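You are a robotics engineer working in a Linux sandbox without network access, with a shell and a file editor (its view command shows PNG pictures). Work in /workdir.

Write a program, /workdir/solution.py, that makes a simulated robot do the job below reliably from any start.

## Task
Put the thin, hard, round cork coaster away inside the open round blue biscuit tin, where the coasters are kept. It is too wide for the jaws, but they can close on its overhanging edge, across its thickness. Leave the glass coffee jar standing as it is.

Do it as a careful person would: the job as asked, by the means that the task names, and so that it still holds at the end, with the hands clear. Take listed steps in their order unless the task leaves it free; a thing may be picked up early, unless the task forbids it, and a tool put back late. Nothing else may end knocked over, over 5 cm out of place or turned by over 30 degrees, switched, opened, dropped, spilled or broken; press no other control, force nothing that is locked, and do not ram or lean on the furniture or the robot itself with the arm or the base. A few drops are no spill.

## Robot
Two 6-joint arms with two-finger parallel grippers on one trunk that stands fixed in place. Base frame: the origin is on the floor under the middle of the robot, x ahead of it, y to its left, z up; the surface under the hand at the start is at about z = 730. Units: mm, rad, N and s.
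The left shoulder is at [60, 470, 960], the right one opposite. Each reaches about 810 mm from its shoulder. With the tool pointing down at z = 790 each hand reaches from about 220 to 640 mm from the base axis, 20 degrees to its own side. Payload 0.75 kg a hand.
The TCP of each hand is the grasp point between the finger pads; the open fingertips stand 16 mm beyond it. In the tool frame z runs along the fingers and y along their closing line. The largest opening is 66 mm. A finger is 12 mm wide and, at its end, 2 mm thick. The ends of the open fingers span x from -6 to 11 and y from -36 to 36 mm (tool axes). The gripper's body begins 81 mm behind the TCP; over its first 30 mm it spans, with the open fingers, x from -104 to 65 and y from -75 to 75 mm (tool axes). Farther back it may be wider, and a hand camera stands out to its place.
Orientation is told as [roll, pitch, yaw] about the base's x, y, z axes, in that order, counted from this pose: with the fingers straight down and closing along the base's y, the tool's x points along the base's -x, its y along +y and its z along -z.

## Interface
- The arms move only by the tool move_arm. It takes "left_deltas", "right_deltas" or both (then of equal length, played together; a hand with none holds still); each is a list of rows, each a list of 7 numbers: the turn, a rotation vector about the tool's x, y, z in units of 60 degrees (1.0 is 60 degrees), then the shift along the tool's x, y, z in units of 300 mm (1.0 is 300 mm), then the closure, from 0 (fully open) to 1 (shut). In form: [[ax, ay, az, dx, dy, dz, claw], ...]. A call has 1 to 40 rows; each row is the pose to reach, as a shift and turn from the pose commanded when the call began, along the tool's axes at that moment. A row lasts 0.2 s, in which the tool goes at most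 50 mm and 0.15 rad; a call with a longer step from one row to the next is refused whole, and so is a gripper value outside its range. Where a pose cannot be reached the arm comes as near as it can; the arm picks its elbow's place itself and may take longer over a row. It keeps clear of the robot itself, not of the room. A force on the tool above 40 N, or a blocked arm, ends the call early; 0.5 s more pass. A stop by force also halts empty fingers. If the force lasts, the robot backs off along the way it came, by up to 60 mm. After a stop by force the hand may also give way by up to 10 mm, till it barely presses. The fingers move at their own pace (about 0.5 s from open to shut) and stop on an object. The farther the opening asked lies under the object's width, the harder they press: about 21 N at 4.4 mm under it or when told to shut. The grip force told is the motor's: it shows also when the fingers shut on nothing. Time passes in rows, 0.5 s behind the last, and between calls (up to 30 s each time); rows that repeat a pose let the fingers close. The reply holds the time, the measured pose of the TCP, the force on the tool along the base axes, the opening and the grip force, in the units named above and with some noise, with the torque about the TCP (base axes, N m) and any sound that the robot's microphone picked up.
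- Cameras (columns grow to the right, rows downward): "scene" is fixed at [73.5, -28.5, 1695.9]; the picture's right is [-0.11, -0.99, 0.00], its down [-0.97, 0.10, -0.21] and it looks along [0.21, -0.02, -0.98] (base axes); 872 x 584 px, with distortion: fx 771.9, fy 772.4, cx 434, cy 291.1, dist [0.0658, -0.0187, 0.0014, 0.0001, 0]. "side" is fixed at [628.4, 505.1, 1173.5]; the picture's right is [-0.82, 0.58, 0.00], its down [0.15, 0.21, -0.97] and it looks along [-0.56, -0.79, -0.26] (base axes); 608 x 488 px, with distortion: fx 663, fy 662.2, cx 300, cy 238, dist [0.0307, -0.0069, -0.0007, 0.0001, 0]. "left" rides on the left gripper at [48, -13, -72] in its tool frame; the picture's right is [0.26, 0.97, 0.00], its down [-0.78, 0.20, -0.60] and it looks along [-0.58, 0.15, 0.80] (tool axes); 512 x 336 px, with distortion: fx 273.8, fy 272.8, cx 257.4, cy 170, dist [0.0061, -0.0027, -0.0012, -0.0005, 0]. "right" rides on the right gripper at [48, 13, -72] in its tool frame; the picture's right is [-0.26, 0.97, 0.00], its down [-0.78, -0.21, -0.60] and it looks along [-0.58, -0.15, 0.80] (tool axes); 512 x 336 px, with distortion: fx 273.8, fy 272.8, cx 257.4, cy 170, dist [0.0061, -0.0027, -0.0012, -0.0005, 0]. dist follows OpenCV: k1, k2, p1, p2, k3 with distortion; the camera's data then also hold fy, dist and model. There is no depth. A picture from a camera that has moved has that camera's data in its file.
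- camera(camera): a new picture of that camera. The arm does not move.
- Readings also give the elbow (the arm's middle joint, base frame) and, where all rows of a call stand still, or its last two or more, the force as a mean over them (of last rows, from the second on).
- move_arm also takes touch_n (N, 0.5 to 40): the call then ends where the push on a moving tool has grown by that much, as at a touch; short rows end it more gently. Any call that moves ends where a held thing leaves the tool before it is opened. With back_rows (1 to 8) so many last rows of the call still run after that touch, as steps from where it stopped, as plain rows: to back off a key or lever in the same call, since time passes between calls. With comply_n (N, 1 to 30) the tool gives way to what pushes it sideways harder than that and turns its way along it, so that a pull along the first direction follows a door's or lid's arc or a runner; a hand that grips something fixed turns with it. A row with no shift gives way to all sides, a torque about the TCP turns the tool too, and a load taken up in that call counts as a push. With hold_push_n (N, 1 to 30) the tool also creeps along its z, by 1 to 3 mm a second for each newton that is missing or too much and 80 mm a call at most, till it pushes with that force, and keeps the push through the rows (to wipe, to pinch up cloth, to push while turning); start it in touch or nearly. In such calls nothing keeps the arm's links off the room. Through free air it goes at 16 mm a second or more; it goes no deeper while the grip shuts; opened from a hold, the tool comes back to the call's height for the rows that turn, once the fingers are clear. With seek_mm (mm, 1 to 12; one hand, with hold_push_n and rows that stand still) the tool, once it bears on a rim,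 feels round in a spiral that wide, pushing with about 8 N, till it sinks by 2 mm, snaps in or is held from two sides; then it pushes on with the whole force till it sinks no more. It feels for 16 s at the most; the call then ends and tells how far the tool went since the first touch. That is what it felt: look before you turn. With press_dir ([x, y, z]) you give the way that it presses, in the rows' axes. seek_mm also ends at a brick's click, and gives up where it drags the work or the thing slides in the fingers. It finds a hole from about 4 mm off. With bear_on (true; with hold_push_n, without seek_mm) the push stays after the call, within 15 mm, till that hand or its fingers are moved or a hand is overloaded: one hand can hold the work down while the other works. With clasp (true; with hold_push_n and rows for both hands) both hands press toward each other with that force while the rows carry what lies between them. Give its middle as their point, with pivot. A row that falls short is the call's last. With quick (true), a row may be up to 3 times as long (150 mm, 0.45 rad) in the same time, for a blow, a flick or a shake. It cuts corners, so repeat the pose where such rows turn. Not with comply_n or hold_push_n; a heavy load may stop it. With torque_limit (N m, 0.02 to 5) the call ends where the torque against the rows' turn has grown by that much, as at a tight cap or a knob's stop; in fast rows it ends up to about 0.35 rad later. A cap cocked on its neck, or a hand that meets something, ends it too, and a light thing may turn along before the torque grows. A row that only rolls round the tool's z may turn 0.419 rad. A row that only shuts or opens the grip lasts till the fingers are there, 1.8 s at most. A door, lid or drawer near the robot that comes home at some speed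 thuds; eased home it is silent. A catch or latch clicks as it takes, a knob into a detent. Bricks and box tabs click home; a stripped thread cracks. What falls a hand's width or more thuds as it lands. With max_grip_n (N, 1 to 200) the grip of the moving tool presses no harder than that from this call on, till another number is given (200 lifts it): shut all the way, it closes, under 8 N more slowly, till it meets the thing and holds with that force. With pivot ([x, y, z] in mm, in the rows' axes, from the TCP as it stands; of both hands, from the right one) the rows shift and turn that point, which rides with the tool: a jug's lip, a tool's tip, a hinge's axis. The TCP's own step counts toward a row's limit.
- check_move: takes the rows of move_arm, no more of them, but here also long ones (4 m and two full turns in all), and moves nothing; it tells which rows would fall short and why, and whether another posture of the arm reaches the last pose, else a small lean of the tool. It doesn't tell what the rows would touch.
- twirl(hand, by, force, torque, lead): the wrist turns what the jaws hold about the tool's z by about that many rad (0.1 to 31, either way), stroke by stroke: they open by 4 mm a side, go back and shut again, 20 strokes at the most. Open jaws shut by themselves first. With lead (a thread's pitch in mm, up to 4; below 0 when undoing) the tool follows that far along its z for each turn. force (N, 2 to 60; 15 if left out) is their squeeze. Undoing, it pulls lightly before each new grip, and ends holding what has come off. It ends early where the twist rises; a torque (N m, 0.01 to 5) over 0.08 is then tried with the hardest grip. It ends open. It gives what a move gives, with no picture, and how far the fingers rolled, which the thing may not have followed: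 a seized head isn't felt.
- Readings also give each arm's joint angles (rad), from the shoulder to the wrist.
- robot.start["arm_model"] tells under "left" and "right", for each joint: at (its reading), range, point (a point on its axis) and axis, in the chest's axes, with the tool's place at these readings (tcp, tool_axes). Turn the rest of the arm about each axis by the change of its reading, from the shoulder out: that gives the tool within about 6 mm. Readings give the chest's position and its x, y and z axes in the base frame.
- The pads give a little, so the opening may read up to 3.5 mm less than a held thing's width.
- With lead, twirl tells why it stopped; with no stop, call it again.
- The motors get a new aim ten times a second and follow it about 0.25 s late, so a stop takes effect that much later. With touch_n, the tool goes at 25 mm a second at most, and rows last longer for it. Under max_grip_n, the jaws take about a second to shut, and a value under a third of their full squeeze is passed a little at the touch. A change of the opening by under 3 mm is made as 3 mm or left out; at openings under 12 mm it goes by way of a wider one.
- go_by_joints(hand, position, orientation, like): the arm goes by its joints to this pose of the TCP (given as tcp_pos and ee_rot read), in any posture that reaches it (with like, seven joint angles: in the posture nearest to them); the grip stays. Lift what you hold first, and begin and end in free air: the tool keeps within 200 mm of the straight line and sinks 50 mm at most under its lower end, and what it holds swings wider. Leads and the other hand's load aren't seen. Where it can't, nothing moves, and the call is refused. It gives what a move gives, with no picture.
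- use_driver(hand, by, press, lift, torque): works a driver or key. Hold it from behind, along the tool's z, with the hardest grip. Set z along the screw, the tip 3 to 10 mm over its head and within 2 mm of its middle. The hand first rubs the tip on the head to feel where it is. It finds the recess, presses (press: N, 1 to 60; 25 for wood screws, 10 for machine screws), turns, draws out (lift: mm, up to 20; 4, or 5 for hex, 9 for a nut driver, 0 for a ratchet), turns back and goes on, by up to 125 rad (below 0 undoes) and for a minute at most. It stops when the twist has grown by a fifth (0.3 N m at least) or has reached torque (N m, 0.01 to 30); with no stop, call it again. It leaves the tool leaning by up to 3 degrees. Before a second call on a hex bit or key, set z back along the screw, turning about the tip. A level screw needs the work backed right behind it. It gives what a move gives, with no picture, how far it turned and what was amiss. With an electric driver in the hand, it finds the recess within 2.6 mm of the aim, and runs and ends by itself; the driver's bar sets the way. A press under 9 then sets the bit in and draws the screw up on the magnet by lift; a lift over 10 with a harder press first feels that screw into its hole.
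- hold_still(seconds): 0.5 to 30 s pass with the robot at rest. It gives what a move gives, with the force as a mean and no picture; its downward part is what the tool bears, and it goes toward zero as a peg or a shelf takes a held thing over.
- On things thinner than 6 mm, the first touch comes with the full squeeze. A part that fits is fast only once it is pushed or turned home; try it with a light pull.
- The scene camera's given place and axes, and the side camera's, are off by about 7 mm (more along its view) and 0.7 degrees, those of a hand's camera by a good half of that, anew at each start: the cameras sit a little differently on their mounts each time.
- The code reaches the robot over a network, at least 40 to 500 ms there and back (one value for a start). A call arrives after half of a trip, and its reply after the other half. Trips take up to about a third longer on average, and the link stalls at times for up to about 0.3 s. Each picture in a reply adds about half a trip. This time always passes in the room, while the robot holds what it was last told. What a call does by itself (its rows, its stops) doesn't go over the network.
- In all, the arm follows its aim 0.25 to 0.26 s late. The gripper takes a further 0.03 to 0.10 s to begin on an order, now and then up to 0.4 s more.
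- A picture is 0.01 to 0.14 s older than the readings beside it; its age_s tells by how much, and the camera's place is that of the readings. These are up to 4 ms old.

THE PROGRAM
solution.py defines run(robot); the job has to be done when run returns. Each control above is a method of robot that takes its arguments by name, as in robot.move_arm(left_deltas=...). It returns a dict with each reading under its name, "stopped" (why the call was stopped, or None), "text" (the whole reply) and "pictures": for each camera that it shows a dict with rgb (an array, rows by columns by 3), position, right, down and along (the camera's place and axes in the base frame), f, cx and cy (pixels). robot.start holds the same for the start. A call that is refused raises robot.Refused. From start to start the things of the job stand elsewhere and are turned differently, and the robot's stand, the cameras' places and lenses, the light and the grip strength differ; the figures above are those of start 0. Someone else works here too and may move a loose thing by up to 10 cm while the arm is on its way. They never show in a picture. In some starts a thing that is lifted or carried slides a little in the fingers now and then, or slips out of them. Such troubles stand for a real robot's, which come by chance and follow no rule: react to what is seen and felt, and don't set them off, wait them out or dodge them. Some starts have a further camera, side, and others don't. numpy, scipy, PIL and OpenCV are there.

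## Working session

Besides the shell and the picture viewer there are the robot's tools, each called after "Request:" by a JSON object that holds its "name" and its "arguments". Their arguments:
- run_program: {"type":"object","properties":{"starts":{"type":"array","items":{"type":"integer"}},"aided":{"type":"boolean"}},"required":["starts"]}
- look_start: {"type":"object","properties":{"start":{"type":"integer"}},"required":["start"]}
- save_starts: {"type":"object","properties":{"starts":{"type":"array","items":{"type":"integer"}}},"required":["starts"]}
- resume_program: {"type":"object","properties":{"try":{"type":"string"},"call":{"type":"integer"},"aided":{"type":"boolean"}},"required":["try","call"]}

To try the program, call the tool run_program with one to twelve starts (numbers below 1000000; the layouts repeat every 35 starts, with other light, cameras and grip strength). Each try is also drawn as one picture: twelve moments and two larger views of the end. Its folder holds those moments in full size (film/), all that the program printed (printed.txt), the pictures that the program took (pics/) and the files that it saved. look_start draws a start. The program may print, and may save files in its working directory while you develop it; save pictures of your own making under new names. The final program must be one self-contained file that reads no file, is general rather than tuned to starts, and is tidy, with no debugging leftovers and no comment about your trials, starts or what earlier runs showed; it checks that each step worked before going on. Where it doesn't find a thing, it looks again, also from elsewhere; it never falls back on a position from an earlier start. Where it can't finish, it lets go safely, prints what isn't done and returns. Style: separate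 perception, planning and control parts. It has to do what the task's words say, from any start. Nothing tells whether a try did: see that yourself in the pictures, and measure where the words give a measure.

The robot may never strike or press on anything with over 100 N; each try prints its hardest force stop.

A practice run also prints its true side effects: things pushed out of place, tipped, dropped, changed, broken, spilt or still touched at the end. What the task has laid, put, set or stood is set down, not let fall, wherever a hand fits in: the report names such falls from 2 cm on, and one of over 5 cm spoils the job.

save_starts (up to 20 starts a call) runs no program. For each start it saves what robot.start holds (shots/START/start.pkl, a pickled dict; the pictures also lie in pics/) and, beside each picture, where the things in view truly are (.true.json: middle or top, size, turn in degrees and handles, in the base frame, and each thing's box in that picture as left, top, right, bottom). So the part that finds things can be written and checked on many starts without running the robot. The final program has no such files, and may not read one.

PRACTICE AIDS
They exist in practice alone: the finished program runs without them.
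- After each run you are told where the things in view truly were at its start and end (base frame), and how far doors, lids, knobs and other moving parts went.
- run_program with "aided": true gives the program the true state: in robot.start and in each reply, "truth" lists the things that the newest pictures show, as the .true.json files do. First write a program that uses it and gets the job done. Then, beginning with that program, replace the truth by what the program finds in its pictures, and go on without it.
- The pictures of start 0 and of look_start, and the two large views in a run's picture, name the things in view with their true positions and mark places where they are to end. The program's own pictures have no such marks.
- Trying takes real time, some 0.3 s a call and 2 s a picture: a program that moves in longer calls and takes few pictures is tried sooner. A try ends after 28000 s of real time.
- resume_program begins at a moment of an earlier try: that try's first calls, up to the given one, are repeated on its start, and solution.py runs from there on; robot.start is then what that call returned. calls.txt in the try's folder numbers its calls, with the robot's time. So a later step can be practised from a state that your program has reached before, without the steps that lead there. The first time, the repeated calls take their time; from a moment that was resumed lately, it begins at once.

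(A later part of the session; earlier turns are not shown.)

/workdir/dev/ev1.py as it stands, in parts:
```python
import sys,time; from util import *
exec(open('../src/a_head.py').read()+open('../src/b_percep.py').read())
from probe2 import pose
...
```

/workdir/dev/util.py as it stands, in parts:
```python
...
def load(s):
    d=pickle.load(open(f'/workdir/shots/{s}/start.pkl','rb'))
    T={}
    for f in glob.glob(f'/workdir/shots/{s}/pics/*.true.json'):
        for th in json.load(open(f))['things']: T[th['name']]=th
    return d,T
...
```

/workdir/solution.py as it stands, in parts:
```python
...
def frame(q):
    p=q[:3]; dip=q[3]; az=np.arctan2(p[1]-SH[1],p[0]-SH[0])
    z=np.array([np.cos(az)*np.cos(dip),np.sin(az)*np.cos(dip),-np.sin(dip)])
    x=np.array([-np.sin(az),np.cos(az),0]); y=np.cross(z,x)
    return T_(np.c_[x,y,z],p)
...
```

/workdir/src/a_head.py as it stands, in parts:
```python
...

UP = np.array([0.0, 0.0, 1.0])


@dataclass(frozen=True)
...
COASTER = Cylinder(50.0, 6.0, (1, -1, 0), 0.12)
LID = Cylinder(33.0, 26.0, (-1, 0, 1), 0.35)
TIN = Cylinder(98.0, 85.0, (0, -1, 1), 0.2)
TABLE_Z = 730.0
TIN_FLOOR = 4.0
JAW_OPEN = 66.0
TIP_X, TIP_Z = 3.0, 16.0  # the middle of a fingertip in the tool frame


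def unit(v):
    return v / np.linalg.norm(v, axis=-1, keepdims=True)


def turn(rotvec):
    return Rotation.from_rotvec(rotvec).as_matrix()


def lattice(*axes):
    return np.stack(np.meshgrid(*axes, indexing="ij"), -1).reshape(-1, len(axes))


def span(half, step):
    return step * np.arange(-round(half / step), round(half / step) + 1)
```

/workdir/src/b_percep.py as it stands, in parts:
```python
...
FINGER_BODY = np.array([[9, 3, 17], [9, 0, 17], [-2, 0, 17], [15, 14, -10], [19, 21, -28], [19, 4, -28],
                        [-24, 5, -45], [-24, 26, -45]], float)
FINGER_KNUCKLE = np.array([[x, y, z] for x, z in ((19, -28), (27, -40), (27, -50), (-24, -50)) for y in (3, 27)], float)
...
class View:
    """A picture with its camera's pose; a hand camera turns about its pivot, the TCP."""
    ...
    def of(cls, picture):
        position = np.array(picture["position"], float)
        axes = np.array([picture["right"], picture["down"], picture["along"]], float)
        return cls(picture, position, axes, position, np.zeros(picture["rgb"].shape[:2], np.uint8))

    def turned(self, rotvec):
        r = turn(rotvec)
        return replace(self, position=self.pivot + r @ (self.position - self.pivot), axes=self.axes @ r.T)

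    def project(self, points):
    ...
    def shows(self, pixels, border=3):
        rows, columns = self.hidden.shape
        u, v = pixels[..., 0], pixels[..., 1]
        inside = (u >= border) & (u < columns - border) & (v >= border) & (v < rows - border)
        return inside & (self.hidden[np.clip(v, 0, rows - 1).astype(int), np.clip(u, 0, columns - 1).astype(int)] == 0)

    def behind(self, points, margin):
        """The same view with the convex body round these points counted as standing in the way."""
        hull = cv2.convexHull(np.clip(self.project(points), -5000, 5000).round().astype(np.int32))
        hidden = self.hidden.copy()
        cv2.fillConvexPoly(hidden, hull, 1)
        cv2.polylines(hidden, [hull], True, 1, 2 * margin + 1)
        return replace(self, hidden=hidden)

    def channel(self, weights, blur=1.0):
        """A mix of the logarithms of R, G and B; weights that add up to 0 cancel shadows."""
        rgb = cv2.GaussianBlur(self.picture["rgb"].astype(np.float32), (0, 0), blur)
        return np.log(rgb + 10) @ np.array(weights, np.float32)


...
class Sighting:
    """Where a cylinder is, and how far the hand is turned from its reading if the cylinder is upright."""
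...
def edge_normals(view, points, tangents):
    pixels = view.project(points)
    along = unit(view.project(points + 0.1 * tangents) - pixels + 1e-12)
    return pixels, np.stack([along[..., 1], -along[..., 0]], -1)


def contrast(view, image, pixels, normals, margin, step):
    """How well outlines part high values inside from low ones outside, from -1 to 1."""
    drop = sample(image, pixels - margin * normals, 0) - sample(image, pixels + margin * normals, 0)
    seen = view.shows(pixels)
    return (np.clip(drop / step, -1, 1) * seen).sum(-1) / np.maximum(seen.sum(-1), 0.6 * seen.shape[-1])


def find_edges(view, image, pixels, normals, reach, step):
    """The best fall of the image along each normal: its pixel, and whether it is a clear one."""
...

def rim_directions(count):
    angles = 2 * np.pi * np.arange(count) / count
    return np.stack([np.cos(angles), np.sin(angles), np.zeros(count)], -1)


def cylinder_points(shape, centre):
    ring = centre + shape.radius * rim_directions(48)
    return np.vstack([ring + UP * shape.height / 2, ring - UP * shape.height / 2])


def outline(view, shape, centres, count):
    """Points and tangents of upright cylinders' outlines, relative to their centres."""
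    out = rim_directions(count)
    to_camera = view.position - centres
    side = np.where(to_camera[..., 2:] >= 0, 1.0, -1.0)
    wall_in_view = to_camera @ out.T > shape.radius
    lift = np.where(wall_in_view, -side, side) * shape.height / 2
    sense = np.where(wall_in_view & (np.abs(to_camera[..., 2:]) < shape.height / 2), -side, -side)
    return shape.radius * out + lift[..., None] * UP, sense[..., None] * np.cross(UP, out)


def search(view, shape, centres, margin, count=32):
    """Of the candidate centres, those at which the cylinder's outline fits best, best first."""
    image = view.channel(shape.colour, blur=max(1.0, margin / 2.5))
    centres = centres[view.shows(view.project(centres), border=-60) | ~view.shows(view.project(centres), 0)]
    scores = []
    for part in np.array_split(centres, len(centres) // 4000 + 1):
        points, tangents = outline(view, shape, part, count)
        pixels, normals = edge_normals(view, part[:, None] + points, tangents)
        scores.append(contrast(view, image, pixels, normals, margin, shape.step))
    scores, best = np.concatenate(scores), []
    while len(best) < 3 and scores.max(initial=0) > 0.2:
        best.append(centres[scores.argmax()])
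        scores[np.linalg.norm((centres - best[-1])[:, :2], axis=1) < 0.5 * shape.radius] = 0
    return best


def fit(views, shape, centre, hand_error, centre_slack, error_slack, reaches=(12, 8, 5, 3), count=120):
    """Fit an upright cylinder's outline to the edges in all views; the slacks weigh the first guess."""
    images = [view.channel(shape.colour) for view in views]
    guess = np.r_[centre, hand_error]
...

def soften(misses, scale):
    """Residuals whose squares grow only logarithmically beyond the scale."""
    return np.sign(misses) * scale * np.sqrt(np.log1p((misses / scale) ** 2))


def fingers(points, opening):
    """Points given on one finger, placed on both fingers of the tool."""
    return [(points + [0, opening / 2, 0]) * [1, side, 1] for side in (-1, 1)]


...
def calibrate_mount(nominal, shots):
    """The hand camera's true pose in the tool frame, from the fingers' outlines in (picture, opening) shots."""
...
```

View /workdir/start0/pics/000_side.png

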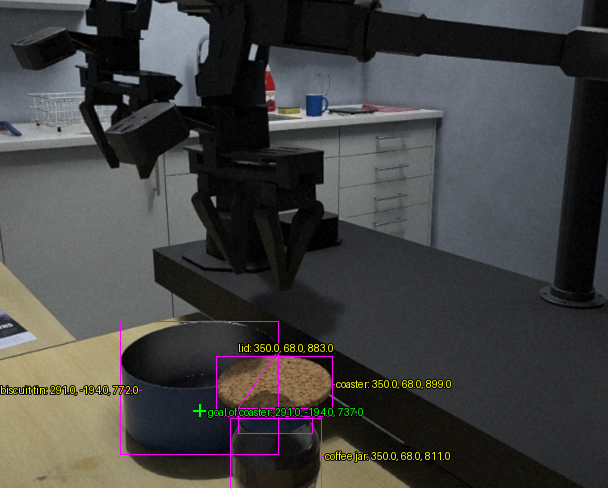

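```bash
cd /workdir/dev && python -c "
from util import *
for s in range(35):
    d,T=load(s)
    c=np.array(T['coaster']['centre']) if 'coaster' in T else np.full(3,np.nan); t=np.array(T['biscuit tin']['centre']) if 'biscuit tin' in T else np.full(3,np.nan)
    sh=np.array([60,-470]); f=lambda p:(int(np.nan_to_num(np.linalg.norm(p[:2]-sh))),int(np.nan_to_num(np.degrees(np.arctan2(p[1]+470,p[0]-60)))))
    print(s,c[:2],f(c),t[:2],f(t),'L',np.round(d['left_tcp_pos']),'R',np.round(d['right_tcp_pos']),np.round(d['right_ee_rot'],1))
d,T=load(0); print(d['arm_model']['right'])
"; ls ../runs/005_start0 ../runs/005_start0/film; head -8 ../runs/005_start0/calls.txt | cut -c1-250
```

```text
0 [350.  68.] (611, 61) [ 291. -194.] (359, 50) L [ 351.   47. 1005.] R [ 359. -214. 1065.] [-0.  0.  0.]
1 [270. 130.] (635, 70) [273. -87.] (438, 60) L [188. 470. 913.] R [ 187. -470.  913.] [-0.  -0.2  0. ]
2 [350.  45.] (591, 60) [ 326. -353.] (290, 23) L [ 354.   17. 1004.] R [ 390. -445. 1105.] [0. 0. 0.]
3 [450. 134.] (718, 57) [ 383. -148.] (456, 44) L [ 379.  178. 1006.] R [ 377. -180. 1006.] [-0.  0.  0.]
4 [350.   0.] (552, 58) [ 296. -301.] (290, 35) L [ 290.   -5. 1004.] R [ 377. -428. 1082.] [-0.  0.  0.]
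5 [400.  94.] (658, 58) [ 332. -305.] (318, 31) L [ 288.   41. 1052.] R [ 378. -345. 1120.] [-0.  0.  0.]
6 [350. -42.] (516, 55) [ 382. -424.] (325, 8) L [ 289.  -16. 1004.] R [ 325. -493. 1122.] [ 0.  0. -0.]
7 [400.  76.] (643, 58) [ 449. -282.] (432, 25) L [ 286.   50. 1062.] R [ 336. -250. 1105.] [-0.  0.  0.]
8 [289. 130.] (642, 69) [ 345. -273.] (346, 34) L [ 348.   64. 1006.] R [ 367. -294. 1090.] [-0.  0.  0.]
9 [428. 130.] (703, 58) [ 508. -237.] (504, 27) L [ 342.   92. 1006.] R [ 265. -120. 1092.] [-0.  0.  0.]
10 [350. 171.] (703, 65) [ 284. -197.] (353, 50) L [ 324.  143. 1006.] R [ 315. -163. 1104.] [-0.  0.  0.]
11 [294. 130.] (644, 68) [ 365. -259.] (370, 34) L [ 346.   78. 1005.] R [ 334. -252. 1042.] [-0.  0. -0.]
12 [223. 130.] (621, 74) [ 274. -254.] (304, 45) L [ 345.   79. 1005.] R [ 396. -470. 1036.] [-0.  0. -0.]
13 [350.  34.] (581, 60) [ 390. -255.] (393, 33) L [ 347.   74. 1005.] R [ 398. -282. 1065.] [-0.  0.  0.]
14 [264. 130.] (633, 71) [ 343. -184.] (402, 45) L [ 332.  123. 1047.] R [ 303. -182. 1094.] [-0.  0.  0.]
15 [350.  56.] (600, 61) [ 388. -314.] (363, 25) L [ 349.   58. 1004.] R [ 315. -274. 1115.] [-0.  0.  0.]
16 [350.  11.] (561, 58) [ 378. -338.] (344, 22) L [ 290.   -8. 1004.] R [ 349. -393. 1036.] [-0.  0. -0.]
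17 [282. 130.] (639, 69) [ 292. -277.] (301, 39) L [ 284.   60. 1046.] R [ 406. -365. 1055.] [-0.  0.  0.]
18 [400. -36.] (551, 51) [ 364. -215.] (396, 39) L [ 286.   47. 1047.] R [ 410. -418. 1037.] [-0.  0. -0.]
19 [350.  34.] (581, 60) [ 273. -168.] (369, 54) L [ 349.   62. 1005.] R [ 396. -471. 1036.] [0. 0. 0.]
20 [350.  22.] (571, 59) [ 337. -237.] (361, 40) L [ 355.    4. 1005.] R [ 334. -252. 1109.] [-0.  0.  0.]
21 [400.  38.] (611, 56) [ 345. -243.] (364, 38) L [ 348.   64. 1006.] R [ 364. -319. 1053.] [-0.  0. -0.]
22 [316.  80.] (606, 65) [ 377. -240.] (391, 35) L [ 283.   66. 1075.] R [ 304. -182. 1117.] [-0.  0.  0.]
23 [400. -45.] (544, 51) [ 345. -380.] (298, 17) L [ 396.  471. 1036.] R [ 257. -401. 1094.] [-0.  0.  0.]
24 [400. -24.] (560, 52) [ 339. -246.] (357, 38) L [ 353.   35. 1004.] R [ 349. -328. 1107.] [-0.  0.  0.]
25 [350. -55.] (506, 55) [ 428. -399.] (374, 10) L [ 395.  470. 1036.] R [ 290. -337. 1116.] [-0.  0.  0.]
26 [350.  78.] (620, 62) [ 428. -314.] (399, 22) L [ 290.    8. 1052.] R [ 397. -361. 1098.] [-0.  0.  0.]
27 [350. -67.] (496, 54) [ 306. -371.] (265, 21) L [ 289.  -15. 1003.] R [ 254. -378. 1045.] [-0.  0.  0.]
28 [243. 130.] (627, 73) [ 333. -147.] (422, 49) L [ 279.   81. 1064.] R [ 316. -161. 1061.] [-0.  0.  0.]
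29 [350.  14.] (564, 59) [ 339. -317.] (318, 28) L [ 354.   18. 1004.] R [ 318. -322. 1094.] [-0.  0.  0.]
30 [278.  80.] (591, 68) [ 311. -255.] (330, 40) L [ 352.   41. 1005.] R [ 375. -325. 1058.] [-0.  0.  0.]
31 [350.  80.] (621, 62) [ 282. -241.] (318, 45) L [ 348.   64. 1005.] R [ 394. -328. 1031.] [-0.  0.  0.]
32 [350.  40.] (586, 60) [ 429. -359.] (385, 16) L [ 290.   16. 1055.] R [ 372. -444. 1132.] [0. 0. 0.]
33 [257. 180.] (679, 73) [ 294. -145.] (400, 54) L [ 327.  138. 1007.] R [ 323. -145. 1006.] [-0.  0.  0.]
34 [201. 134.] (620, 76) [ 301. -197.] (364, 48) L [ 336.  110. 1006.] R [ 369. -198. 1007.] [-0.  0.  0.]
{'at': [0.70808, 0.12462, 0.0, 1.39853, 0.00175, 1.62979, 0.70232], 'range': [[-3.05433, 3.05433], [-1.81514, 1.22173], [0.0, 0.0], [0.03491, 3.10669], [-3.05433, 3.05433], [-1.8326, 2.19911], [-3.05433, 3.05433]], 'point': [[60.0, -470.0, -48.1], [60.0, -470.0, 0.0], [60.0, -470.0, 0.0], [133.2, -407.3, 290.3], [285.0, -277.4, 299.8], [360.8, -212.5, 304.6], [359.8, -213.1, 199.8]], 'axis': [[0.0, 0.0, 1.0], [-0.6503, 0.7597, 0.0], [0.0, 0.0, 0.0], [-0.6503, 0.7597, 0.0], [0.7588, 0.6496, 0.0476], [-0.6504, 0.7596, 0.0017], [-0.0098, -0.0061, -0.9999]], 'slides': [False, False, False, False, False, False, False], 'tcp': [359.0, -213.7, 104.8], 'tool_axes': [[-0.9999, -0.005, 0.009], [-0.005, 1.0, -0.0061], [-0.009, -0.0061, -0.9999]]}
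../runs/005_start0:
calls.txt
film
film.png
log.pkl
pics
printed.txt
solution.py

../runs/005_start0/film:
00_0s.png
01_5s.png
02_7s.png
03_7s.png
04_12s.png
05_12s.png
06_17s.png
07_23s.png
08_28s.png
09_28s.png
10_34s.png
11_34s.png
1 3.1 s move_arm
2 5.2 s go_by_joints
3 6.3 s move_arm
4 6.6 s camera
5 6.9 s camera
6 11.5 s move_arm
7 11.8 s camera
8 12.1 s camera
```

```bash
cd /workdir && python - <<'EOF'
s=open('src/b_percep.py').read()
a=s.index('def rim_directions'); b=s.index('def soften')
new='''def rim_directions(count):
    angles = 2 * np.pi * np.arange(count) / count
    return np.stack([np.cos(angles), np.sin(angles), np.zeros(count)], -1)


def cylinder_points(shape, centre):
    ring = centre + shape.radius * rim_directions(96)
    return np.vstack([ring + UP * shape.height / 2, ring - UP * shape.height / 2])


def outline(view, shape, centre, count):
    """Points, relative to the centre, and tangents along an upright cylinder's outline in the view."""
    points = cylinder_points(shape, 0)
    hull = cv2.convexHull(view.project(centre + points).astype(np.float32), returnPoints=False)[:, 0]
    corners = points[np.r_[hull, hull[0]]]
    lengths = np.r_[0, np.cumsum(np.linalg.norm(np.diff(corners, axis=0), axis=1))]
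    marks = (np.arange(count) + 0.5) * lengths[-1] / count
    leg = np.searchsorted(lengths, marks) - 1
    tangents = unit(corners[leg + 1] - corners[leg])
    return corners[leg] + (marks - lengths[leg])[:, None] * tangents, tangents


def search(view, shape, centres, margin):
    """Of the candidate centres, up to three distinct ones at which the cylinder's rims fit best."""
    image = view.channel(shape.colour, blur=max(1.0, margin / 2.5))
    out = rim_directions(32)
    scores = []
    for part in np.array_split(centres, len(centres) // 4000 + 1):
        to_camera = view.position - part
        near_end = np.where(to_camera[:, 2:] >= 0, 1.0, -1.0)
        end = np.where(to_camera @ out.T > shape.radius, -near_end, near_end)
        points = part[:, None] + shape.radius * out + end[..., None] * UP * shape.height / 2
        pixels, normals = edge_normals(view, points, near_end[..., None] * np.cross(out, UP))
        scores.append(contrast(view, image, pixels, normals, margin, shape.step))
    scores, best = np.concatenate(scores), []
    while len(best) < 3 and scores.max() > 0.2:
        best.append(centres[scores.argmax()])
        scores[np.linalg.norm((centres - best[-1])[:, :2], axis=1) < 0.5 * shape.radius] = 0
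    return best


def fit(views, shape, centre, hand_error, centre_slack, error_slack, reaches=(12, 8, 5, 3), count=160):
    """Fit an upright cylinder's outline to the edges in all views; the slacks weigh the first guess."""
    images = [view.channel(shape.colour) for view in views]
    guess = np.r_[centre, hand_error]
    slack = np.r_[np.broadcast_to(centre_slack, 3), np.broadcast_to(error_slack, 3)]
    state = guess
    for reach in reaches:
        marks, seen = [], []
        for view, image in zip(views, images):
            turned = view.turned(state[3:])
            points, tangents = outline(turned, shape, state[:3], count)
            pixels, normals = edge_normals(turned, state[:3] + points, tangents)
            edges, clear = find_edges(turned, image, pixels, normals, reach, shape.step)
            marks.append((view, points[clear], tangents[clear], edges[clear]))
            seen.append(turned.shows(pixels).sum())

        def misses(x):
            parts = []
            for view, points, tangents, edges in marks:
                pixels, normals = edge_normals(view.turned(x[3:]), x[:3] + points, tangents)
                parts.append(((edges - pixels) * normals).sum(1))
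            return parts

        state = least_squares(lambda x: np.r_[soften(np.concatenate(misses(x)), reach / 4), (x - guess) / slack],
                              state, x_scale=[1, 1, 1, 0.005, 0.005, 0.005], max_nfev=15).x
    support = min(np.sum(np.abs(part) < 1.5) / max(total, 1) for part, total in zip(misses(state), seen))
    return Sighting(state[:3], state[3:], support, seen[-1] / count)


def locate(view, shape, centres, margin, hand_error, error_slack, centre_slack=30):
    """The best sighting of the cylinder near the candidate centres, or None."""
    starts = search(view.turned(hand_error), shape, centres, margin)
    sightings = [fit([view], shape, centre, hand_error, centre_slack, error_slack) for centre in starts]
    return max(sightings, key=lambda sighting: sighting.support * min(sighting.visible, 0.4), default=None)


'''
open('src/b_percep.py','w').write(s[:a]+new+s[b:])
EOF
cat > dev/ev_scene.py <<'EOF'
import sys,time; from util import *
exec(open('../src/a_head.py').read()+open('../src/b_percep.py').read())
items=[]
for s in (0,1,3,6,9,12,14,18,25,34):
    L=pickle.load(open(f'../runs/005_start{s}/log.pkl','rb')); e=[e for e in L if e['tag']=='park'][0]
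    T={t['name']:t for t in L[0]['d']['truth']}
    items.append((f'p{s}',e['pics']['scene'],T))
for s in range(0,35,2):
    d,T=load(s); items.append((f's{s}',d['pictures']['scene'],T))
Z=np.zeros(3)
for tag,pic,T in items:
    v=View.of(pic); out=tag.ljust(4)
    for shape,name,cs in ((COASTER,'coaster',lattice(np.arange(130,660,8.),np.arange(-600,400,8.),np.arange(735,950,42.))),(TIN,'biscuit tin',lattice(np.arange(150,700,8.),np.arange(-650,400,8.),[772.5]))):
        t0=time.time()
        st=search(v,shape,cs,5)
        fs=[fit([v],shape,c,Z,[30,30,30 if shape is COASTER else 2],1e-4,reaches=(8,5,3)) for c in st]
        fs.sort(key=lambda f:-f.support*min(f.visible,.4))
        out+=f' | {np.round(fs[0].centre-T[name]["centre"]).astype(int)} '.ljust(20)+' '.join(f'{f.support:.2f}/{f.visible:.1f}' for f in fs)+f' {time.time()-t0:.1f}s'
    print(out)
EOF
cd dev && python ev_scene.py
```

```text
p0   | [-12 -16   1]    0.89/1.0 0.89/1.0 0.89/1.0 0.4s | [-19 -14   5]    0.82/1.0 0.21/0.5 0.18/0.8 0.2s
p1   | [  5 -13  20]    0.84/1.0 0.84/1.0 0.84/1.0 0.4s | [ 0 -5  0]       0.84/1.0 0.19/0.7 0.16/0.6 0.2s
p3   | [1 7 7]          0.99/1.0 0.99/1.0 0.99/1.0 0.4s | [10  9  0]       0.99/1.0 0.27/0.5 0.26/0.5 0.2s
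p6   | [1 4 3]          0.97/1.0 0.97/1.0 0.97/1.0 0.4s | [ 1 10 -5]       1.00/1.0 0.17/0.9 0.13/1.0 0.2s
p9   | [13  9 12]       0.89/1.0 0.88/1.0 0.87/1.0 0.4s | [ 9 10 10]       1.00/1.0 0.13/1.0 0.08/1.0 0.2s
p12  | [ -8 -13  23]    0.91/1.0 0.91/1.0 0.89/1.0 0.4s | [-7 -5  5]       0.78/1.0 0.21/0.7 0.12/1.0 0.2s
p14  | [ 5  4 12]       1.00/1.0 1.00/1.0 0.16/1.0 0.4s | [7 5 4]          0.81/1.0 0.19/1.0 0.17/1.0 0.2s
p18  | [ -3  -7 -22]    0.93/1.0 0.93/1.0 0.93/1.0 0.4s | [-8 -6 -9]       0.82/1.0 0.25/0.5 0.17/1.0 0.2s
p25  | [-4 -1 13]       1.00/1.0 1.00/1.0 1.00/1.0 0.4s | [-1 -6  3]       0.94/1.0 0.23/1.0 0.13/1.0 0.2s
p34  | [  9 -12   1]    0.97/1.0 0.97/1.0 0.97/1.0 0.4s | [  0 -11   2]    0.86/1.0 0.29/0.4 0.23/0.7 0.2s
s0   | [-12 -16   2]    0.89/1.0 0.89/1.0 0.88/1.0 0.5s | [-17 -14   0]    0.81/1.0 0.20/0.8 0.12/1.0 0.2s
s2   | [  49    3 -176] 0.46/1.0 0.46/1.0 0.29/1.0 0.5s | [ 16 -10   1]    0.82/1.0 0.19/1.0 0.19/0.6 0.2s
s4   | [  11   22 -122] 0.62/1.0 0.61/1.0 0.39/1.0 0.4s | [ 3  1 10]       1.00/1.0 0.26/1.0 0.15/1.0 0.2s
s6   | [1 4 4]          0.97/1.0 0.97/1.0 0.97/1.0 0.4s | [ 1 10 -2]       1.00/1.0 0.14/1.0 0.13/1.0 0.2s
s8   | [-2 -4 30]       0.88/1.0 0.88/1.0 0.88/1.0 0.4s | [ 1 -3 13]       0.72/1.0 0.21/0.8 0.07/0.7 0.2s
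s10  | [-3 13  7]       0.85/1.0 0.85/1.0 0.85/1.0 0.4s | [ 0 16  2]       0.77/1.0 0.22/0.6 0.18/0.8 0.2s
s12  | [ -8 -14  24]    0.89/1.0 0.89/1.0 0.89/1.0 0.4s | [-7 -5  5]       0.78/1.0 0.28/1.0 0.13/1.0 0.2s
s14  | [ 4  4 19]       1.00/1.0 1.00/1.0 0.22/1.0 0.4s | [8 5 2]          0.79/1.0 0.17/1.0 0.16/0.5 0.2s
s16  | [-8 -9 -1]       0.96/1.0 0.96/1.0 0.96/1.0 0.4s | [-7 -7  0]       0.86/1.0 0.11/1.0 0.11/1.0 0.2s
s18  | [ -3  -7 -21]    0.88/1.0 0.88/1.0 0.88/1.0 0.4s | [ -6  -7 -12]    0.96/1.0 0.25/1.0 0.25/0.5 0.2s
s20  | [  9  -6 -28]    0.92/1.0 0.92/1.0 0.92/1.0 0.4s | [  0  -7 -12]    0.78/1.0 0.18/1.0 0.18/0.8 0.2s
s22  | [-9 -8 -8]       0.76/1.0 0.74/1.0 0.29/1.0 0.4s | [ -9 -10  -4]    0.84/1.0 0.23/0.4 0.16/0.6 0.2s
s24  | [ -8   6 -22]    0.86/1.0 0.86/1.0 0.86/1.0 0.4s | [-13   7 -13]    0.90/1.0 0.17/1.0 0.13/1.0 0.2s
s26  | [-11  -2 -10]    1.00/1.0 1.00/1.0 0.38/1.0 0.4s | [-7 -1 -6]       0.86/1.0 0.24/0.5 0.14/0.7 0.2s
s28  | [  6 -10  11]    0.92/1.0 0.92/1.0 0.92/1.0 0.4s | [14 -6  0]       0.96/1.0 0.21/1.0 0.16/1.0 0.2s
s30  | [12 -5 18]       0.89/1.0 0.89/1.0 0.88/1.0 0.4s | [15  4  1]       0.61/1.0 0.26/1.0 0.15/1.0 0.2s
s32  | [ -1 -13  12]    0.89/1.0 0.88/1.0 0.88/1.0 0.4s | [ 0 -6  0]       1.00/1.0 0.15/1.0 0.12/1.0 0.2s
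s34  | [ -3 -12  18]    1.00/1.0 1.00/1.0 1.00/1.0 0.4s | [  1 -11   0]    0.89/1.0 0.25/0.7 0.19/1.0 0.2s
```

```bash
cd /workdir && python - <<'EOF'
s=open('src/b_percep.py').read()
s=s.replace("""        scores[np.linalg.norm((centres - best[-1])[:, :2], axis=1) < 0.5 * shape.radius] = 0
""","""        off_ray = np.cross(centres - view.position, unit(best[-1] - view.position))
        scores[np.linalg.norm(off_ray, axis=1) < 0.4 * shape.radius] = 0
""")
s=s.replace('''    def turned(self, rotvec):
        r = turn(rotvec)
        return replace(self, position=self.pivot + r @ (self.position - self.pivot), axes=self.axes @ r.T)
''','''    def placed(self, pivot, rotation):
        """The view after a rigid motion that takes the pivot to a new place."""
        position = pivot + rotation @ (self.position - self.pivot)
        return replace(self, position=position, axes=self.axes @ rotation.T, pivot=pivot)

    def turned(self, rotvec):
        return self.placed(self.pivot, turn(rotvec))
''')
s+='''

class HandCamera:
    """The right hand's camera, whose views are tied to the fingers and not to its given mount."""

    def __init__(self, robot):
        self.robot = robot
        tool = Pose.read(robot.start, "right")
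        view = replace(View.of(robot.start["pictures"]["right"]), pivot=tool.position)
        self.nominal = self.mount = view.placed(np.zeros(3), tool.axes.T)
        self.shots = [(view.picture, tool.opening)]

    def shoot(self):
        return self.robot.camera(camera="right")["pictures"]["right"]

    def calibrate(self, opening):
        """Add a picture of the empty fingers to the calibration; tell how well they fit."""
        self.shots.append((self.shoot(), opening))
        self.mount, support = calibrate_mount(self.nominal, self.shots)
        return support

    def look(self, opening):
        """A new view in the base frame, as the arm's readings place the hand."""
        picture = self.shoot()
        view = replace(self.mount, picture=picture)
        for part in fingers(FINGER_BODY, opening) + fingers(FINGER_KNUCKLE, opening):
            view = view.behind(part, 3)
        given = View.of(picture)
        tool_axes = Rotation.from_matrix(given.axes.T @ self.nominal.axes).as_matrix()
        return view.placed(given.position - tool_axes @ self.nominal.position, tool_axes)


def survey(robot, shape, heights):
    """Where the scene camera sees the cylinder, or None."""
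    view = View.of(robot.camera(camera="scene")["pictures"]["scene"])
    centres = lattice(np.arange(100, 700, 8.0), np.arange(-700, 450, 8.0), heights)
    sighting = locate(view, shape, centres, 5, NO_TURN, 1e-4)
    return sighting.centre if sighting and sighting.support > 0.5 else None


def sight_coaster(view, guess, hand_error, spread):
    """The coaster, lying level near the guess, in a hand camera's view, or None."""
    centres = guess + lattice(span(spread, 4), span(spread, 4), span(0.7 * spread, 5))
    sighting = locate(view, COASTER, centres, 6, hand_error, [0.05, 0.05, 1e-3])
    return sighting if sighting and sighting.support > 0.6 and sighting.visible > 0.3 else None


def sight_grip(view, tool):
    """The held coaster's centre in the tool frame, or None."""
    flat = view.placed(np.zeros(3), JAWS_LEVEL @ tool.axes.T)
    sighting = locate(flat, COASTER, lattice(np.arange(30, 68, 2.0), span(44, 2), span(4, 2)), 4, NO_TURN,
                      [0.03, 0.03, 1e-3], [10, 20, 1])
    if sighting and sighting.support > 0.5:
        return JAWS_LEVEL.T @ turn(-sighting.hand_error) @ sighting.centre
    return None


def sight_tin(view, guess, hand_error, spread):
    """The tin, standing near the guess, in a hand camera's view, or None."""
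    centres = guess + lattice(span(spread, 4), span(spread, 4), span(8, 8))
    sighting = locate(view, TIN, centres, 7, hand_error, [0.04, 0.04, 1e-3], [30, 30, 5])
    return sighting if sighting and sighting.support > 0.55 and sighting.visible > 0.08 else None
'''
open('src/b_percep.py','w').write(s)
h=open('src/a_head.py').read()
h=h.replace('''UP = np.array([0.0, 0.0, 1.0])
''','''UP = np.array([0.0, 0.0, 1.0])
NO_TURN = np.zeros(3)
''')
h=h.replace('''TIP_X, TIP_Z = 3.0, 16.0  # the middle of a fingertip in the tool frame
''','''TIP_X, TIP_Z = 3.0, 16.0  # the middle of a fingertip in the tool frame
FINGERS_DOWN = np.diag([-1.0, 1.0, -1.0])  # the tool's axes at zero roll, pitch and yaw
JAWS_LEVEL = np.array([[0.0, 1.0, 0.0], [0.0, 0.0, 1.0], [1.0, 0.0, 0.0]]).T  # fingers ahead, tool y up
SHOULDERS = {"left": np.array([60.0, 470.0, 0.0]), "right": np.array([60.0, -470.0, 0.0])}


@dataclass(frozen=True)
class Pose:
    """The TCP's place, the tool's axes as columns, and the opening of the jaws."""
    position: np.ndarray
    axes: np.ndarray
    opening: float

    @classmethod
    def read(cls, reading, side):
        axes = Rotation.from_euler("xyz", reading[f"{side}_ee_rot"]).as_matrix() @ FINGERS_DOWN
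        return cls(np.array(reading[f"{side}_tcp_pos"], float), axes, reading[f"{side}_width"])

    def shifted(self, shift):
        return replace(self, position=self.position + shift)
''')
h=h.replace('''def lattice(''','''def turn_between(axes, other):
    """The rotation vector, along the first axes, that takes them to the other axes."""
    return Rotation.from_matrix(axes.T @ other).as_rotvec()


def lattice(''')
open('src/a_head.py','w').write(h)
EOF
cat > src/c_plan.py <<'EOF'


# ------------------------------------------------------------------------------------ planning

GRASP_DIP, CARRY_DIP = np.radians(10), np.radians(75)
GRASP_OPENING = 46.0
TIP_RADIUS = LID.radius + 6  # how near the lower fingertip comes to the coaster's axis
TIP_GAP = 9.0  # and how far it stays under the coaster
CARRY_Z = 1010.0
FOOT_OFFSET = 72.0  # from the tin's axis to where the coaster's edge is stood
TIN_Z = TABLE_Z + TIN.height / 2

# Laying down: the coaster's slope and the fingers' dip in degrees, how far the lower fingertip
# reaches past the coaster's upper edge, and the opening.
LAY_DOWN = ((68, 75, 16, 20), (59, 77, 20, 28), (50, 80, 24, 36), (41, 83, 23, 43), (32, 85, 20, 50),
            (23, 87, 15, 55), (14, 88, 10, 60))


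def polar(position, side="right"):
    x, y, z = position - SHOULDERS[side]
    return np.array([np.hypot(x, y), np.arctan2(y, x), z])


def arm_plane(position, side="right"):
    """Axes that point outward from the shoulder through the position, to the left, and up."""
    return turn(polar(position, side)[1] * UP)


def jaws(plane, dip):
    """Tool axes with the fingers in the arm's plane, one above the other, dipping below level."""
    return plane @ turn([0, dip, 0]) @ JAWS_LEVEL


def sweep(start, end, side, pace):
    """Poses from start to end, at most pace apart, that swing round the shoulder as the arm does."""
    first, last = polar(start.position, side), polar(end.position, side)
    in_plane = arm_plane(start.position, side).T @ start.axes
    rotvec = turn_between(in_plane, arm_plane(end.position, side).T @ end.axes)
    length = np.linalg.norm((last - first) * [1, max(first[0], last[0]), 1])
    steps = int(max(length / pace, (np.linalg.norm(rotvec) + abs(last[1] - first[1])) / 0.12)) + 1
    poses = []
    for share in np.arange(1, steps + 1) / steps:
        radius, heading, z = first + share * (last - first)
        plane = turn(heading * UP)
        poses.append(Pose(SHOULDERS[side] + plane @ [radius, 0, z], plane @ in_plane @ turn(share * rotvec), end.opening))
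    return poses


def lookout():
    """Where the right hand waits, out of the scene camera's way."""
    position = np.array([330.0, -560.0, 1060.0])
    return Pose(position, jaws(arm_plane(position), np.pi / 2), JAW_OPEN)


def parking():
    """Where the left hand stays."""
    return Pose(np.array([300.0, 430.0, 1050.0]), FINGERS_DOWN, JAW_OPEN)


def with_lower_tip_at(tip, axes, opening):
    return Pose(tip - axes @ [TIP_X, -opening / 2, TIP_Z], axes, opening)


def grasp_pose(coaster, back=0.0, above=0.0, dip=GRASP_DIP, opening=GRASP_OPENING):
    """The jaws round the coaster's near edge, or so far back from and above that."""
    plane = arm_plane(coaster)
    tip = coaster + plane @ [-TIP_RADIUS - back, 0, above - TIP_GAP - COASTER.height / 2]
    return with_lower_tip_at(tip, jaws(plane, dip), opening)


def foot_point(tin, offset=FOOT_OFFSET):
    return tin + arm_plane(tin) @ [offset, 0, TIN_FLOOR - TIN.height / 2]


def standing_pose(tin, grip, above, offset=FOOT_OFFSET):
    """The held coaster's lower edge so far above the tin's floor; grip is its centre in the tool frame."""
    axes = jaws(arm_plane(tin), CARRY_DIP)
    foot = grip + [0, -COASTER.height / 2, COASTER.radius]
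    return Pose(foot_point(tin, offset) + above * UP - axes @ foot, axes, 0.0)


def lay_down_poses(tin):
    """The lower finger backs away and down, and the coaster's upper edge slides down along it."""
    plane, poses = arm_plane(tin), []
    for slope, dip, overlap, opening in LAY_DOWN:
        edge = foot_point(tin) - 2 * COASTER.radius * jaws(plane, np.radians(slope))[:, 2]
        axes = jaws(plane, np.radians(dip))
        poses.append(with_lower_tip_at(edge + overlap * axes[:, 2], axes, opening))
    return poses + [poses[-1].shifted(-14 * plane[:, 0])]
EOF
cat > src/d_control.py <<'EOF'


# ------------------------------------------------------------------------------------- control

class Setback(Exception):
    """A step didn't work."""


class Arm:
    """An arm with soft joints: it commands each goal beyond by what the hand was last seen to miss."""

    def __init__(self, robot, side):
        self.robot, self.side = robot, side
        self.reading = robot.start
        self.command = replace(self.pose, opening=JAW_OPEN)
        self.hand_error = NO_TURN  # how far the hand is turned from its reading
        self.lag = np.zeros(3)
        self.trim = np.zeros(3)

    @property
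    def pose(self):
        return Pose.read(self.reading, self.side)

    @property
    def true_pose(self):
        return replace(self.pose, axes=turn(self.hand_error) @ self.pose.axes)

    def allow_for(self, hand_error, keep_plane=False):
        """Allow for the present miss; with keep_plane the fingers stay in the arm's plane."""
        self.hand_error = hand_error
        self.lag = self.command.position - self.pose.position
        self.trim = turn_between(self.true_pose.axes, self.command.axes) * [1, not keep_plane, 1]

    def forget_miss(self):
        self.hand_error, self.lag, self.trim = NO_TURN, np.zeros(3), np.zeros(3)

    def go(self, *goals, pace=35.0, **options):
        poses = [self.command]
        for goal in goals:
            aim = Pose(goal.position + self.lag, goal.axes @ turn(self.trim), goal.opening)
            poses += sweep(poses[-1], aim, self.side, pace)
        self.follow(poses[1:] + poses[-1:], **options)

    def grip(self, opening):
        self.follow([replace(self.command, opening=opening)] * 2)

    def follow(self, poses, **options):
        for first in range(0, len(poses), 40):
            part = poses[first:first + 40]
            self.reading = self.robot.move_arm(**{f"{self.side}_deltas": [self.row(pose) for pose in part]}, **options)
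            self.command = part[-1]
            if self.reading["stopped"]:
                self.command = replace(self.pose, opening=self.command.opening)
                raise Setback(f"the arm stopped: {self.reading['stopped']}")

    def row(self, pose):
        rotvec = turn_between(self.command.axes, pose.axes)
        shift = self.command.axes.T @ (pose.position - self.command.position)
        return [*(rotvec / (np.pi / 3)).tolist(), *(shift / 300).tolist(), float(1 - pose.opening / JAW_OPEN)]


class Job:
    def __init__(self, robot):
        self.robot = robot
        self.arm = Arm(robot, "right")
        self.camera = HandCamera(robot)

    def look(self):
        return self.camera.look(self.arm.pose.opening)

    def run(self):
        Arm(self.robot, "left").go(parking())
        self.arm.go(lookout())
        self.camera.calibrate(JAW_OPEN)
        coaster = survey(self.robot, COASTER, np.arange(735, 950, 42.0))
        tin = survey(self.robot, TIN, [TIN_Z])
        tin[2] = TIN_Z
        self.pick_up(coaster)
        self.put_down(tin)
        self.arm.forget_miss()
        self.arm.go(lookout())

    def aim_at_coaster(self, guess, spread):
        sighting = sight_coaster(self.look(), guess, self.arm.hand_error, spread)
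        note("coaster", sighting, self)
        if not sighting:
            raise Setback("the hand camera doesn't see the coaster")
        self.arm.allow_for(sighting.hand_error, keep_plane=True)
        return sighting.centre

    def pick_up(self, coaster):
        arm = self.arm
        first = grasp_pose(coaster, 70, 85, np.radians(35), JAW_OPEN).shifted(20 * arm_plane(coaster)[:, 1])
        arm.go(first.shifted(30 * UP), first)
        self.camera.calibrate(JAW_OPEN)
        coaster = self.aim_at_coaster(coaster, 52)
        for back, above in ((70, 35), (48, 10)):
            arm.go(grasp_pose(coaster, back, above), pace=20)
            coaster = self.aim_at_coaster(coaster, 28)
        for back, slack in ((24, (8, 5, 3)), (0, (2, 5, 4))):
            for _ in range(6):
                arm.go(grasp_pose(coaster, back), pace=10)
                coaster = self.aim_at_coaster(coaster, 12)
                miss = arm_plane(coaster).T @ (grasp_pose(coaster, back).position - arm.pose.position)
                note("miss", miss, self)
                if np.all(np.abs(miss) < slack):
                    break
            else:
                raise Setback("the hand doesn't settle at the coaster's edge")
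        arm.grip(0.0)
        note("grip", sight_grip(self.look(), arm.pose), self)
        arm.go(replace(arm.true_pose, opening=0.0).shifted(60 * UP), pace=15)
        self.grip = sight_grip(self.look(), arm.pose)
        note("grip", self.grip, self)

    def look_past_coaster(self):
        view = self.look()
        grip = sight_grip(view, self.arm.pose)
        note("grip", grip, self)
        if grip is not None:
            self.grip = grip
        tool = self.arm.pose
        disc = cylinder_points(COASTER, JAWS_LEVEL @ self.grip) @ JAWS_LEVEL
        return view.behind(tool.position + disc @ tool.axes.T, 8)

    def put_down(self, tin):
        arm = self.arm
        arm.forget_miss()
        arm.go(Pose(arm.command.position * [1, 1, 0] + CARRY_Z * UP, jaws(arm_plane(arm.command.position), GRASP_DIP), 0.0),
               standing_pose(tin, self.grip, 190, 20).shifted(60 * arm_plane(tin)[:, 1]), pace=25)
        views = []
        for above, offset, spread in ((180, 40, 48), (115, 45, 24), (55, 55, 24), (20, FOOT_OFFSET, 24), (2, FOOT_OFFSET, 24), (None, 0, 24)):
            view = self.look_past_coaster()
            sighting = sight_tin(view, tin, arm.hand_error, spread)
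            note("tin1", sighting, self)
            if not sighting:
                raise Setback("the hand camera doesn't see the tin")
            views = views[-2:] + [view]
            if len(views) > 1:
                sighting = fit(views, TIN, sighting.centre, sighting.hand_error, 30, 0.06, reaches=(12, 8, 5, 3))
                note("tinN", sighting, self)
            tin = sighting.centre
            arm.allow_for(sighting.hand_error)
            if above is not None:
                arm.go(standing_pose(tin, self.grip, above, offset), pace=15)
        note("miss", arm_plane(tin).T @ (standing_pose(tin, self.grip, 0).position - arm.pose.position), self)
        poses = lay_down_poses(tin)
        arm.go(*poses, pace=10)
        note("miss", arm_plane(tin).T @ (poses[-1].position - arm.pose.position), self)
        self.look()
        arm.go(poses[-1].shifted(200 * UP))
        self.look()


def run(robot):
    try:
        Job(robot).run()
    except Setback as setback:
        print(setback)
EOF
cat > dev/wrap.py <<'EOF'


import pickle
LOG = []


def note(tag, value, job=None):
    LOG.append(("note", tag, value.__dict__ if isinstance(value, Sighting) else value))
    if job is not None:
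        LOG.append(("state", job.arm.command.__dict__, job.camera.mount.position, job.camera.mount.axes))


class Spy:
    def __init__(self, robot):
        self._robot, self.start, self.Refused = robot, robot.start, robot.Refused
        LOG.append(("call", "start", {}, robot.start))

    def __getattr__(self, name):
        def call(**kw):
            reply = getattr(self._robot, name)(**kw)
            LOG.append(("call", name, kw, reply))
            return reply
        return call


_run = run


def run(robot):
    try:
        _run(Spy(robot))
    finally:
        pickle.dump(LOG, open("log.pkl", "wb"))
EOF
cat > build.sh <<'EOF'
#!/bin/bash
cd /workdir
cat src/a_head.py src/b_percep.py src/c_plan.py src/d_control.py > solution.py
[ "$1" = final ] || cat dev/wrap.py >> solution.py
python -c "import solution"
EOF
chmod +x build.sh; ./build.sh
cat > dev/rep.py <<'EOF'
import sys,pickle,glob,numpy as np
np.set_printoptions(suppress=True,precision=1,linewidth=200)
def rep(path):
    L=pickle.load(open(path+'/log.pkl','rb')); T={}; n=0; last=None
    for e in L:
        if e[0]=='call':
            r=e[3]; n+=e[1]!='start'
            for t in r.get('truth') or []: T[t['name']]=t
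            if 'right_tcp_pos' in r: last=r
            if r.get('stopped'): print('  STOP',n,r['stopped'])
        elif e[0]=='note':
            tag,v=e[1:3]; o=f"{n:3d} t{last['clock']:5.1f} tcp{np.array(last['right_tcp_pos']).round()} w{last['right_width']:.1f} {tag:8s}"
            if isinstance(v,dict):
                name='coaster' if tag.startswith('coa') else 'lid' if tag.startswith('lid') else 'biscuit tin'
                tr=np.array(T[name]['centre']) if name in T else 0
                o+=f" dX{v['centre']-tr} E{np.degrees(v['hand_error'])} s{v['support']:.2f} v{v['visible']:.2f}"
                if name=='biscuit tin' and name in T: o+=f" tin{tr[:2]}"
            else:
                o+=f" {v}"
                if 'coaster' in T and tag in('grip','miss'): o+=f"  coaster{T['coaster']['centre']} tilt{T['coaster'].get('tilt')}"
            print(o)
for p in sys.argv[1:]: print('==',p); rep(p)
EOF
python -c "
from solution import *
print(jaws(np.eye(3),0.3).round(2)); print(JAWS_LEVEL)"
```

```text
[[ 0.    0.3   0.96]
 [ 1.    0.    0.  ]
 [ 0.    0.96 -0.3 ]]
[[0. 0. 1.]
 [1. 0. 0.]
 [0. 1. 0.]]
```

Request:
{"name": "run_program", "arguments": {"starts": [7], "aided": true}}

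```text
start 7: the program ran to its end; ended at 32 s after 24 calls; force stops 0; side effects: none; picture: runs/006_start7/film.png
truly, at the start (base frame, mm): coaster middle [400.0, 76.0, 899.0], turned -90.0 degrees; biscuit tin middle [449.0, -282.0, 772.0], turned 73.0 degrees; lid middle [400.0, 76.0, 883.0], turned -90.0 degrees; coffee jar middle [400.0, 76.0, 811.0], turned -90.0 degrees; kettle switch middle [726.0, -300.0, 929.0], turned to -0.0 degrees (shut 0.0, open 14.0); cup middle [614.0, -21.0, 767.0], turned -86.0 degrees; kettle lid middle [740.0, -210.0, 924.0], turned to -0.0 degrees (shut 0.0, open 82.0)
truly, at the end (base frame, mm): coaster middle [400.0, 76.0, 899.0], turned -90.0 degrees; biscuit tin middle [449.0, -282.0, 772.0], turned 73.0 degrees; lid middle [400.0, 76.0, 883.0], turned -90.0 degrees; coffee jar middle [400.0, 76.0, 811.0], turned -90.0 degrees; cup middle [614.0, -21.0, 767.0], turned -86.0 degrees; saucer middle [613.0, -4.0, 741.0], turned -90.0 degrees; silver sachet middle [587.0, 198.0, 733.0]
truly, parts that move: kettle switch turns from 0 (shut) to 14 (open) degrees: -0 at the start, -0 to -0 on the way, -0 at the end; kettle lid turns from 0 (shut) to 82 (open) degrees: -0 at the start, -0 to -0 on the way, -0 at the end
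the hand doesn't settle at the coaster's edge
```

```bash
cd /workdir && python dev/rep.py runs/006_start7
```

```text
== runs/006_start7
  8 t 16.6 tcp[ 327.   -1. 1029.] w65.9 coaster  dX[ 3.1 -1.5 -4.8] E[ 1.6  0.9 -0. ] s0.99 v1.00
 10 t 19.6 tcp[ 329.   -6. 1012.] w46.1 coaster  dX[ 4.7 -2.3 -3.9] E[ 1.6  0.5 -0. ] s0.99 v0.86
 12 t 21.2 tcp[ 329.   -6. 1010.] w46.1 coaster  dX[ 4.4 -2.1 -4. ] E[ 1.7  0.5 -0. ] s0.99 v0.87
 14 t 22.9 tcp[ 330.   -7. 1009.] w46.1 coaster  dX[ 4.3 -2.1 -4.1] E[ 1.7  0.6 -0. ] s0.99 v0.87
 14 t 22.9 tcp[ 330.   -7. 1009.] w46.1 miss     [  33.2  -22.7 -101.1]  coaster[400.0, 76.0, 899.0] tilt0
 16 t 24.4 tcp[ 330.   -8. 1007.] w46.1 coaster  dX[ 4.5 -2.5 -4.1] E[ 1.6  0.6 -0. ] s1.00 v0.88
 16 t 24.4 tcp[ 330.   -8. 1007.] w46.1 miss     [ 33.8 -22.5 -98.9]  coaster[400.0, 76.0, 899.0] tilt0
 18 t 25.9 tcp[ 330.   -8. 1006.] w46.1 coaster  dX[ 4.3 -2.  -4. ] E[ 1.8  0.7 -0. ] s0.99 v0.89
 18 t 25.9 tcp[ 330.   -8. 1006.] w46.1 miss     [ 34.8 -22.2 -97.4]  coaster[400.0, 76.0, 899.0] tilt0
 20 t 27.8 tcp[ 329.  -10. 1003.] w46.1 coaster  dX[ 4.6 -2.2 -4.3] E[ 1.6  0.7 -0. ] s0.99 v0.91
 20 t 27.8 tcp[ 329.  -10. 1003.] w46.1 miss     [ 36.6 -22.  -94.5]  coaster[400.0, 76.0, 899.0] tilt0
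 22 t 29.6 tcp[ 328.  -12. 1000.] w46.1 coaster  dX[ 4.6 -2.5 -4.1] E[ 1.7  0.6 -0. ] s0.99 v0.93
 22 t 29.6 tcp[ 328.  -12. 1000.] w46.1 miss     [ 38.  -21.9 -91.9]  coaster[400.0, 76.0, 899.0] tilt0
 24 t 31.2 tcp[328. -12. 998.] w46.1 coaster  dX[ 4.5 -2.6 -4.9] E[ 1.5  0.8 -0. ] s0.99 v0.94
 24 t 31.2 tcp[328. -12. 998.] w46.1 miss     [ 38.7 -21.7 -90.9]  coaster[400.0, 76.0, 899.0] tilt0
```

```bash
cd /workdir && python -c "
import pickle,numpy as np
L=pickle.load(open('runs/006_start7/log.pkl','rb'))
k=0
for e in L:
    if e[0]=='call' and e[1]=='move_arm':
        r=e[3]; print(r['right_tcp_pos'],r['right_joint angles'],r['right_ee_rot']); k+=1
        if k in(3,4): print(r['text'][:900])
L=pickle.load(open('runs/005_start0/log.pkl','rb'))
for e in L[:5]: print(e['tag'],e['d']['right_joint angles'])
"
```

```text
[335.5, -250.4, 1104.5] [0.674, -0.007, 0.0, 1.431, 0.0, 1.726, 0.674] [-0.005, 0.005, 0.0]
[332.1, -560.3, 1054.3] [-0.33, -0.225, 0.0, 1.836, 0.014, 1.55, 1.552] [-0.019, 0.014, -1.883]
[327.3, -1.2, 1029.2] [1.07, 0.12, 0.0, 1.817, -0.19, 0.241, 1.778] [0.967, -0.007, -0.553]
clock: 16.6
left_tcp_pos: [299.6, 430.3, 1047.6]
left_ee_rot: [-0.016, 0.007, 0.005]
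left_ft_force: [6.7, -2.0, 0.4]
left_moment: [0.05, -0.15, 0.03]
left_width: 65.9
left_grasp_force: 0.0
left_joint angles: [0.152, -0.379, 0.0, 1.995, 0.016, 1.532, 0.154]
left_elbow: [5.2, 478.1, 1261.1]
right_tcp_pos: [327.3, -1.2, 1029.2]
right_ee_rot: [0.967, -0.007, -0.553]
right_ft_force: [1.7, 1.1, 6.2]
right_moment: [-0.28, 0.23, -0.09]
right_width: 65.9
right_grasp_force: 0.1
right_joint angles: [1.07, 0.12, 0.0, 1.817, -0.19, 0.241, 1.778]
right_elbow: [106.2, -386.1, 1251.0]
right joints allow a turn about the tool's z of: [1.222, -4.887]
chest position: [0.0, -0.1, 960.0]
chest axes: [[1.0, 0.0, 0.0], [0.0, 1.0, 0.0], [0.0, 0.0, 1.0]]
[329.1, -6.1, 1011.6] [1.054, 0.127, 0.0, 1.925, -0.581, 0.045, 2.164] [1.051, 0.0, -0.546]
clock: 19.6
left_tcp_pos: [299.4, 430.4, 1047.7]
left_ee_rot: [-0.016, 0.007, 0.005]
left_ft_force: [5.9, -1.2, 0.2]
left_moment: [0.02, -0.12, 0.01]
left_width: 65.9
left_grasp_force: 0.0
left_joint angles: [0.152, -0.379, 0.0, 1.995, 0.016, 1.532, 0.154]
left_elbow: [5.2, 478.1, 1261.1]
right_tcp_pos: [329.1, -6.1, 1011.6]
right_ee_rot: [1.051, 0.0, -0.546]
right_ft_force: [-2.0, 2.6, 5.3]
right_moment: [-0.31, 0.12, -0.16]
right_width: 46.1
right_grasp_force: 0.0
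right_joint angles: [1.054, 0.127, 0.0, 1.925, -0.581, 0.045, 2.164]
right_elbow: [108.1, -385.0, 1250.0]
right hand out of reach, approached as far as the arm can: row 2 (row 2: the arm can't take that pose from this posture; short by 17.0 mm and 0.087 rad)
right joints allow a turn about the tool's z of: [0.873, -5.934]
chest position: [0.0, -0.1, 960.0]
chest axes: [[1.0, 0.0, 0.0], [0.0, 1.0, 0.0], [0.0, 0.0, 1.0]]
[329.2, -6.5, 1010.3] [1.054, 0.129, 0.0, 1.929, -0.637, 0.04, 2.218] [1.05, -0.002, -0.545]
[329.9, -6.8, 1009.4] [1.052, 0.131, 0.0, 1.934, -0.763, 0.033, 2.344] [1.054, -0.002, -0.545]
[329.9, -7.8, 1007.2] [1.051, 0.131, 0.0, 1.937, -0.859, 0.031, 2.44] [1.052, -0.004, -0.547]
[329.5, -8.4, 1005.8] [1.051, 0.131, 0.0, 1.941, -0.895, 0.031, 2.473] [1.049, -0.005, -0.546]
[328.9, -10.1, 1002.6] [1.051, 0.131, 0.0, 1.95, -0.986, 0.03, 2.566] [1.044, -0.005, -0.546]
[328.3, -11.6, 1000.2] [1.051, 0.131, 0.0, 1.957, -1.038, 0.03, 2.616] [1.04, -0.005, -0.546]
[328.0, -12.4, 998.5] [1.047, 0.131, 0.0, 1.963, -1.08, 0.017, 2.651] [1.038, -0.007, -0.539]
start [0.709, 0.124, 0.0, 1.398, 0.002, 1.63, 0.702]
park [-0.321, -0.22, 0.0, 1.834, 0.002, 1.555, 1.566]
V1 [1.079, -0.033, 0.0, 2.073, -0.024, 0.164, 1.599]
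V2 [1.079, 0.243, 0.0, 2.335, 0.002, -0.826, 1.573]
V3 [1.079, 0.386, 0.0, 2.236, 0.003, -0.855, 1.571]
```

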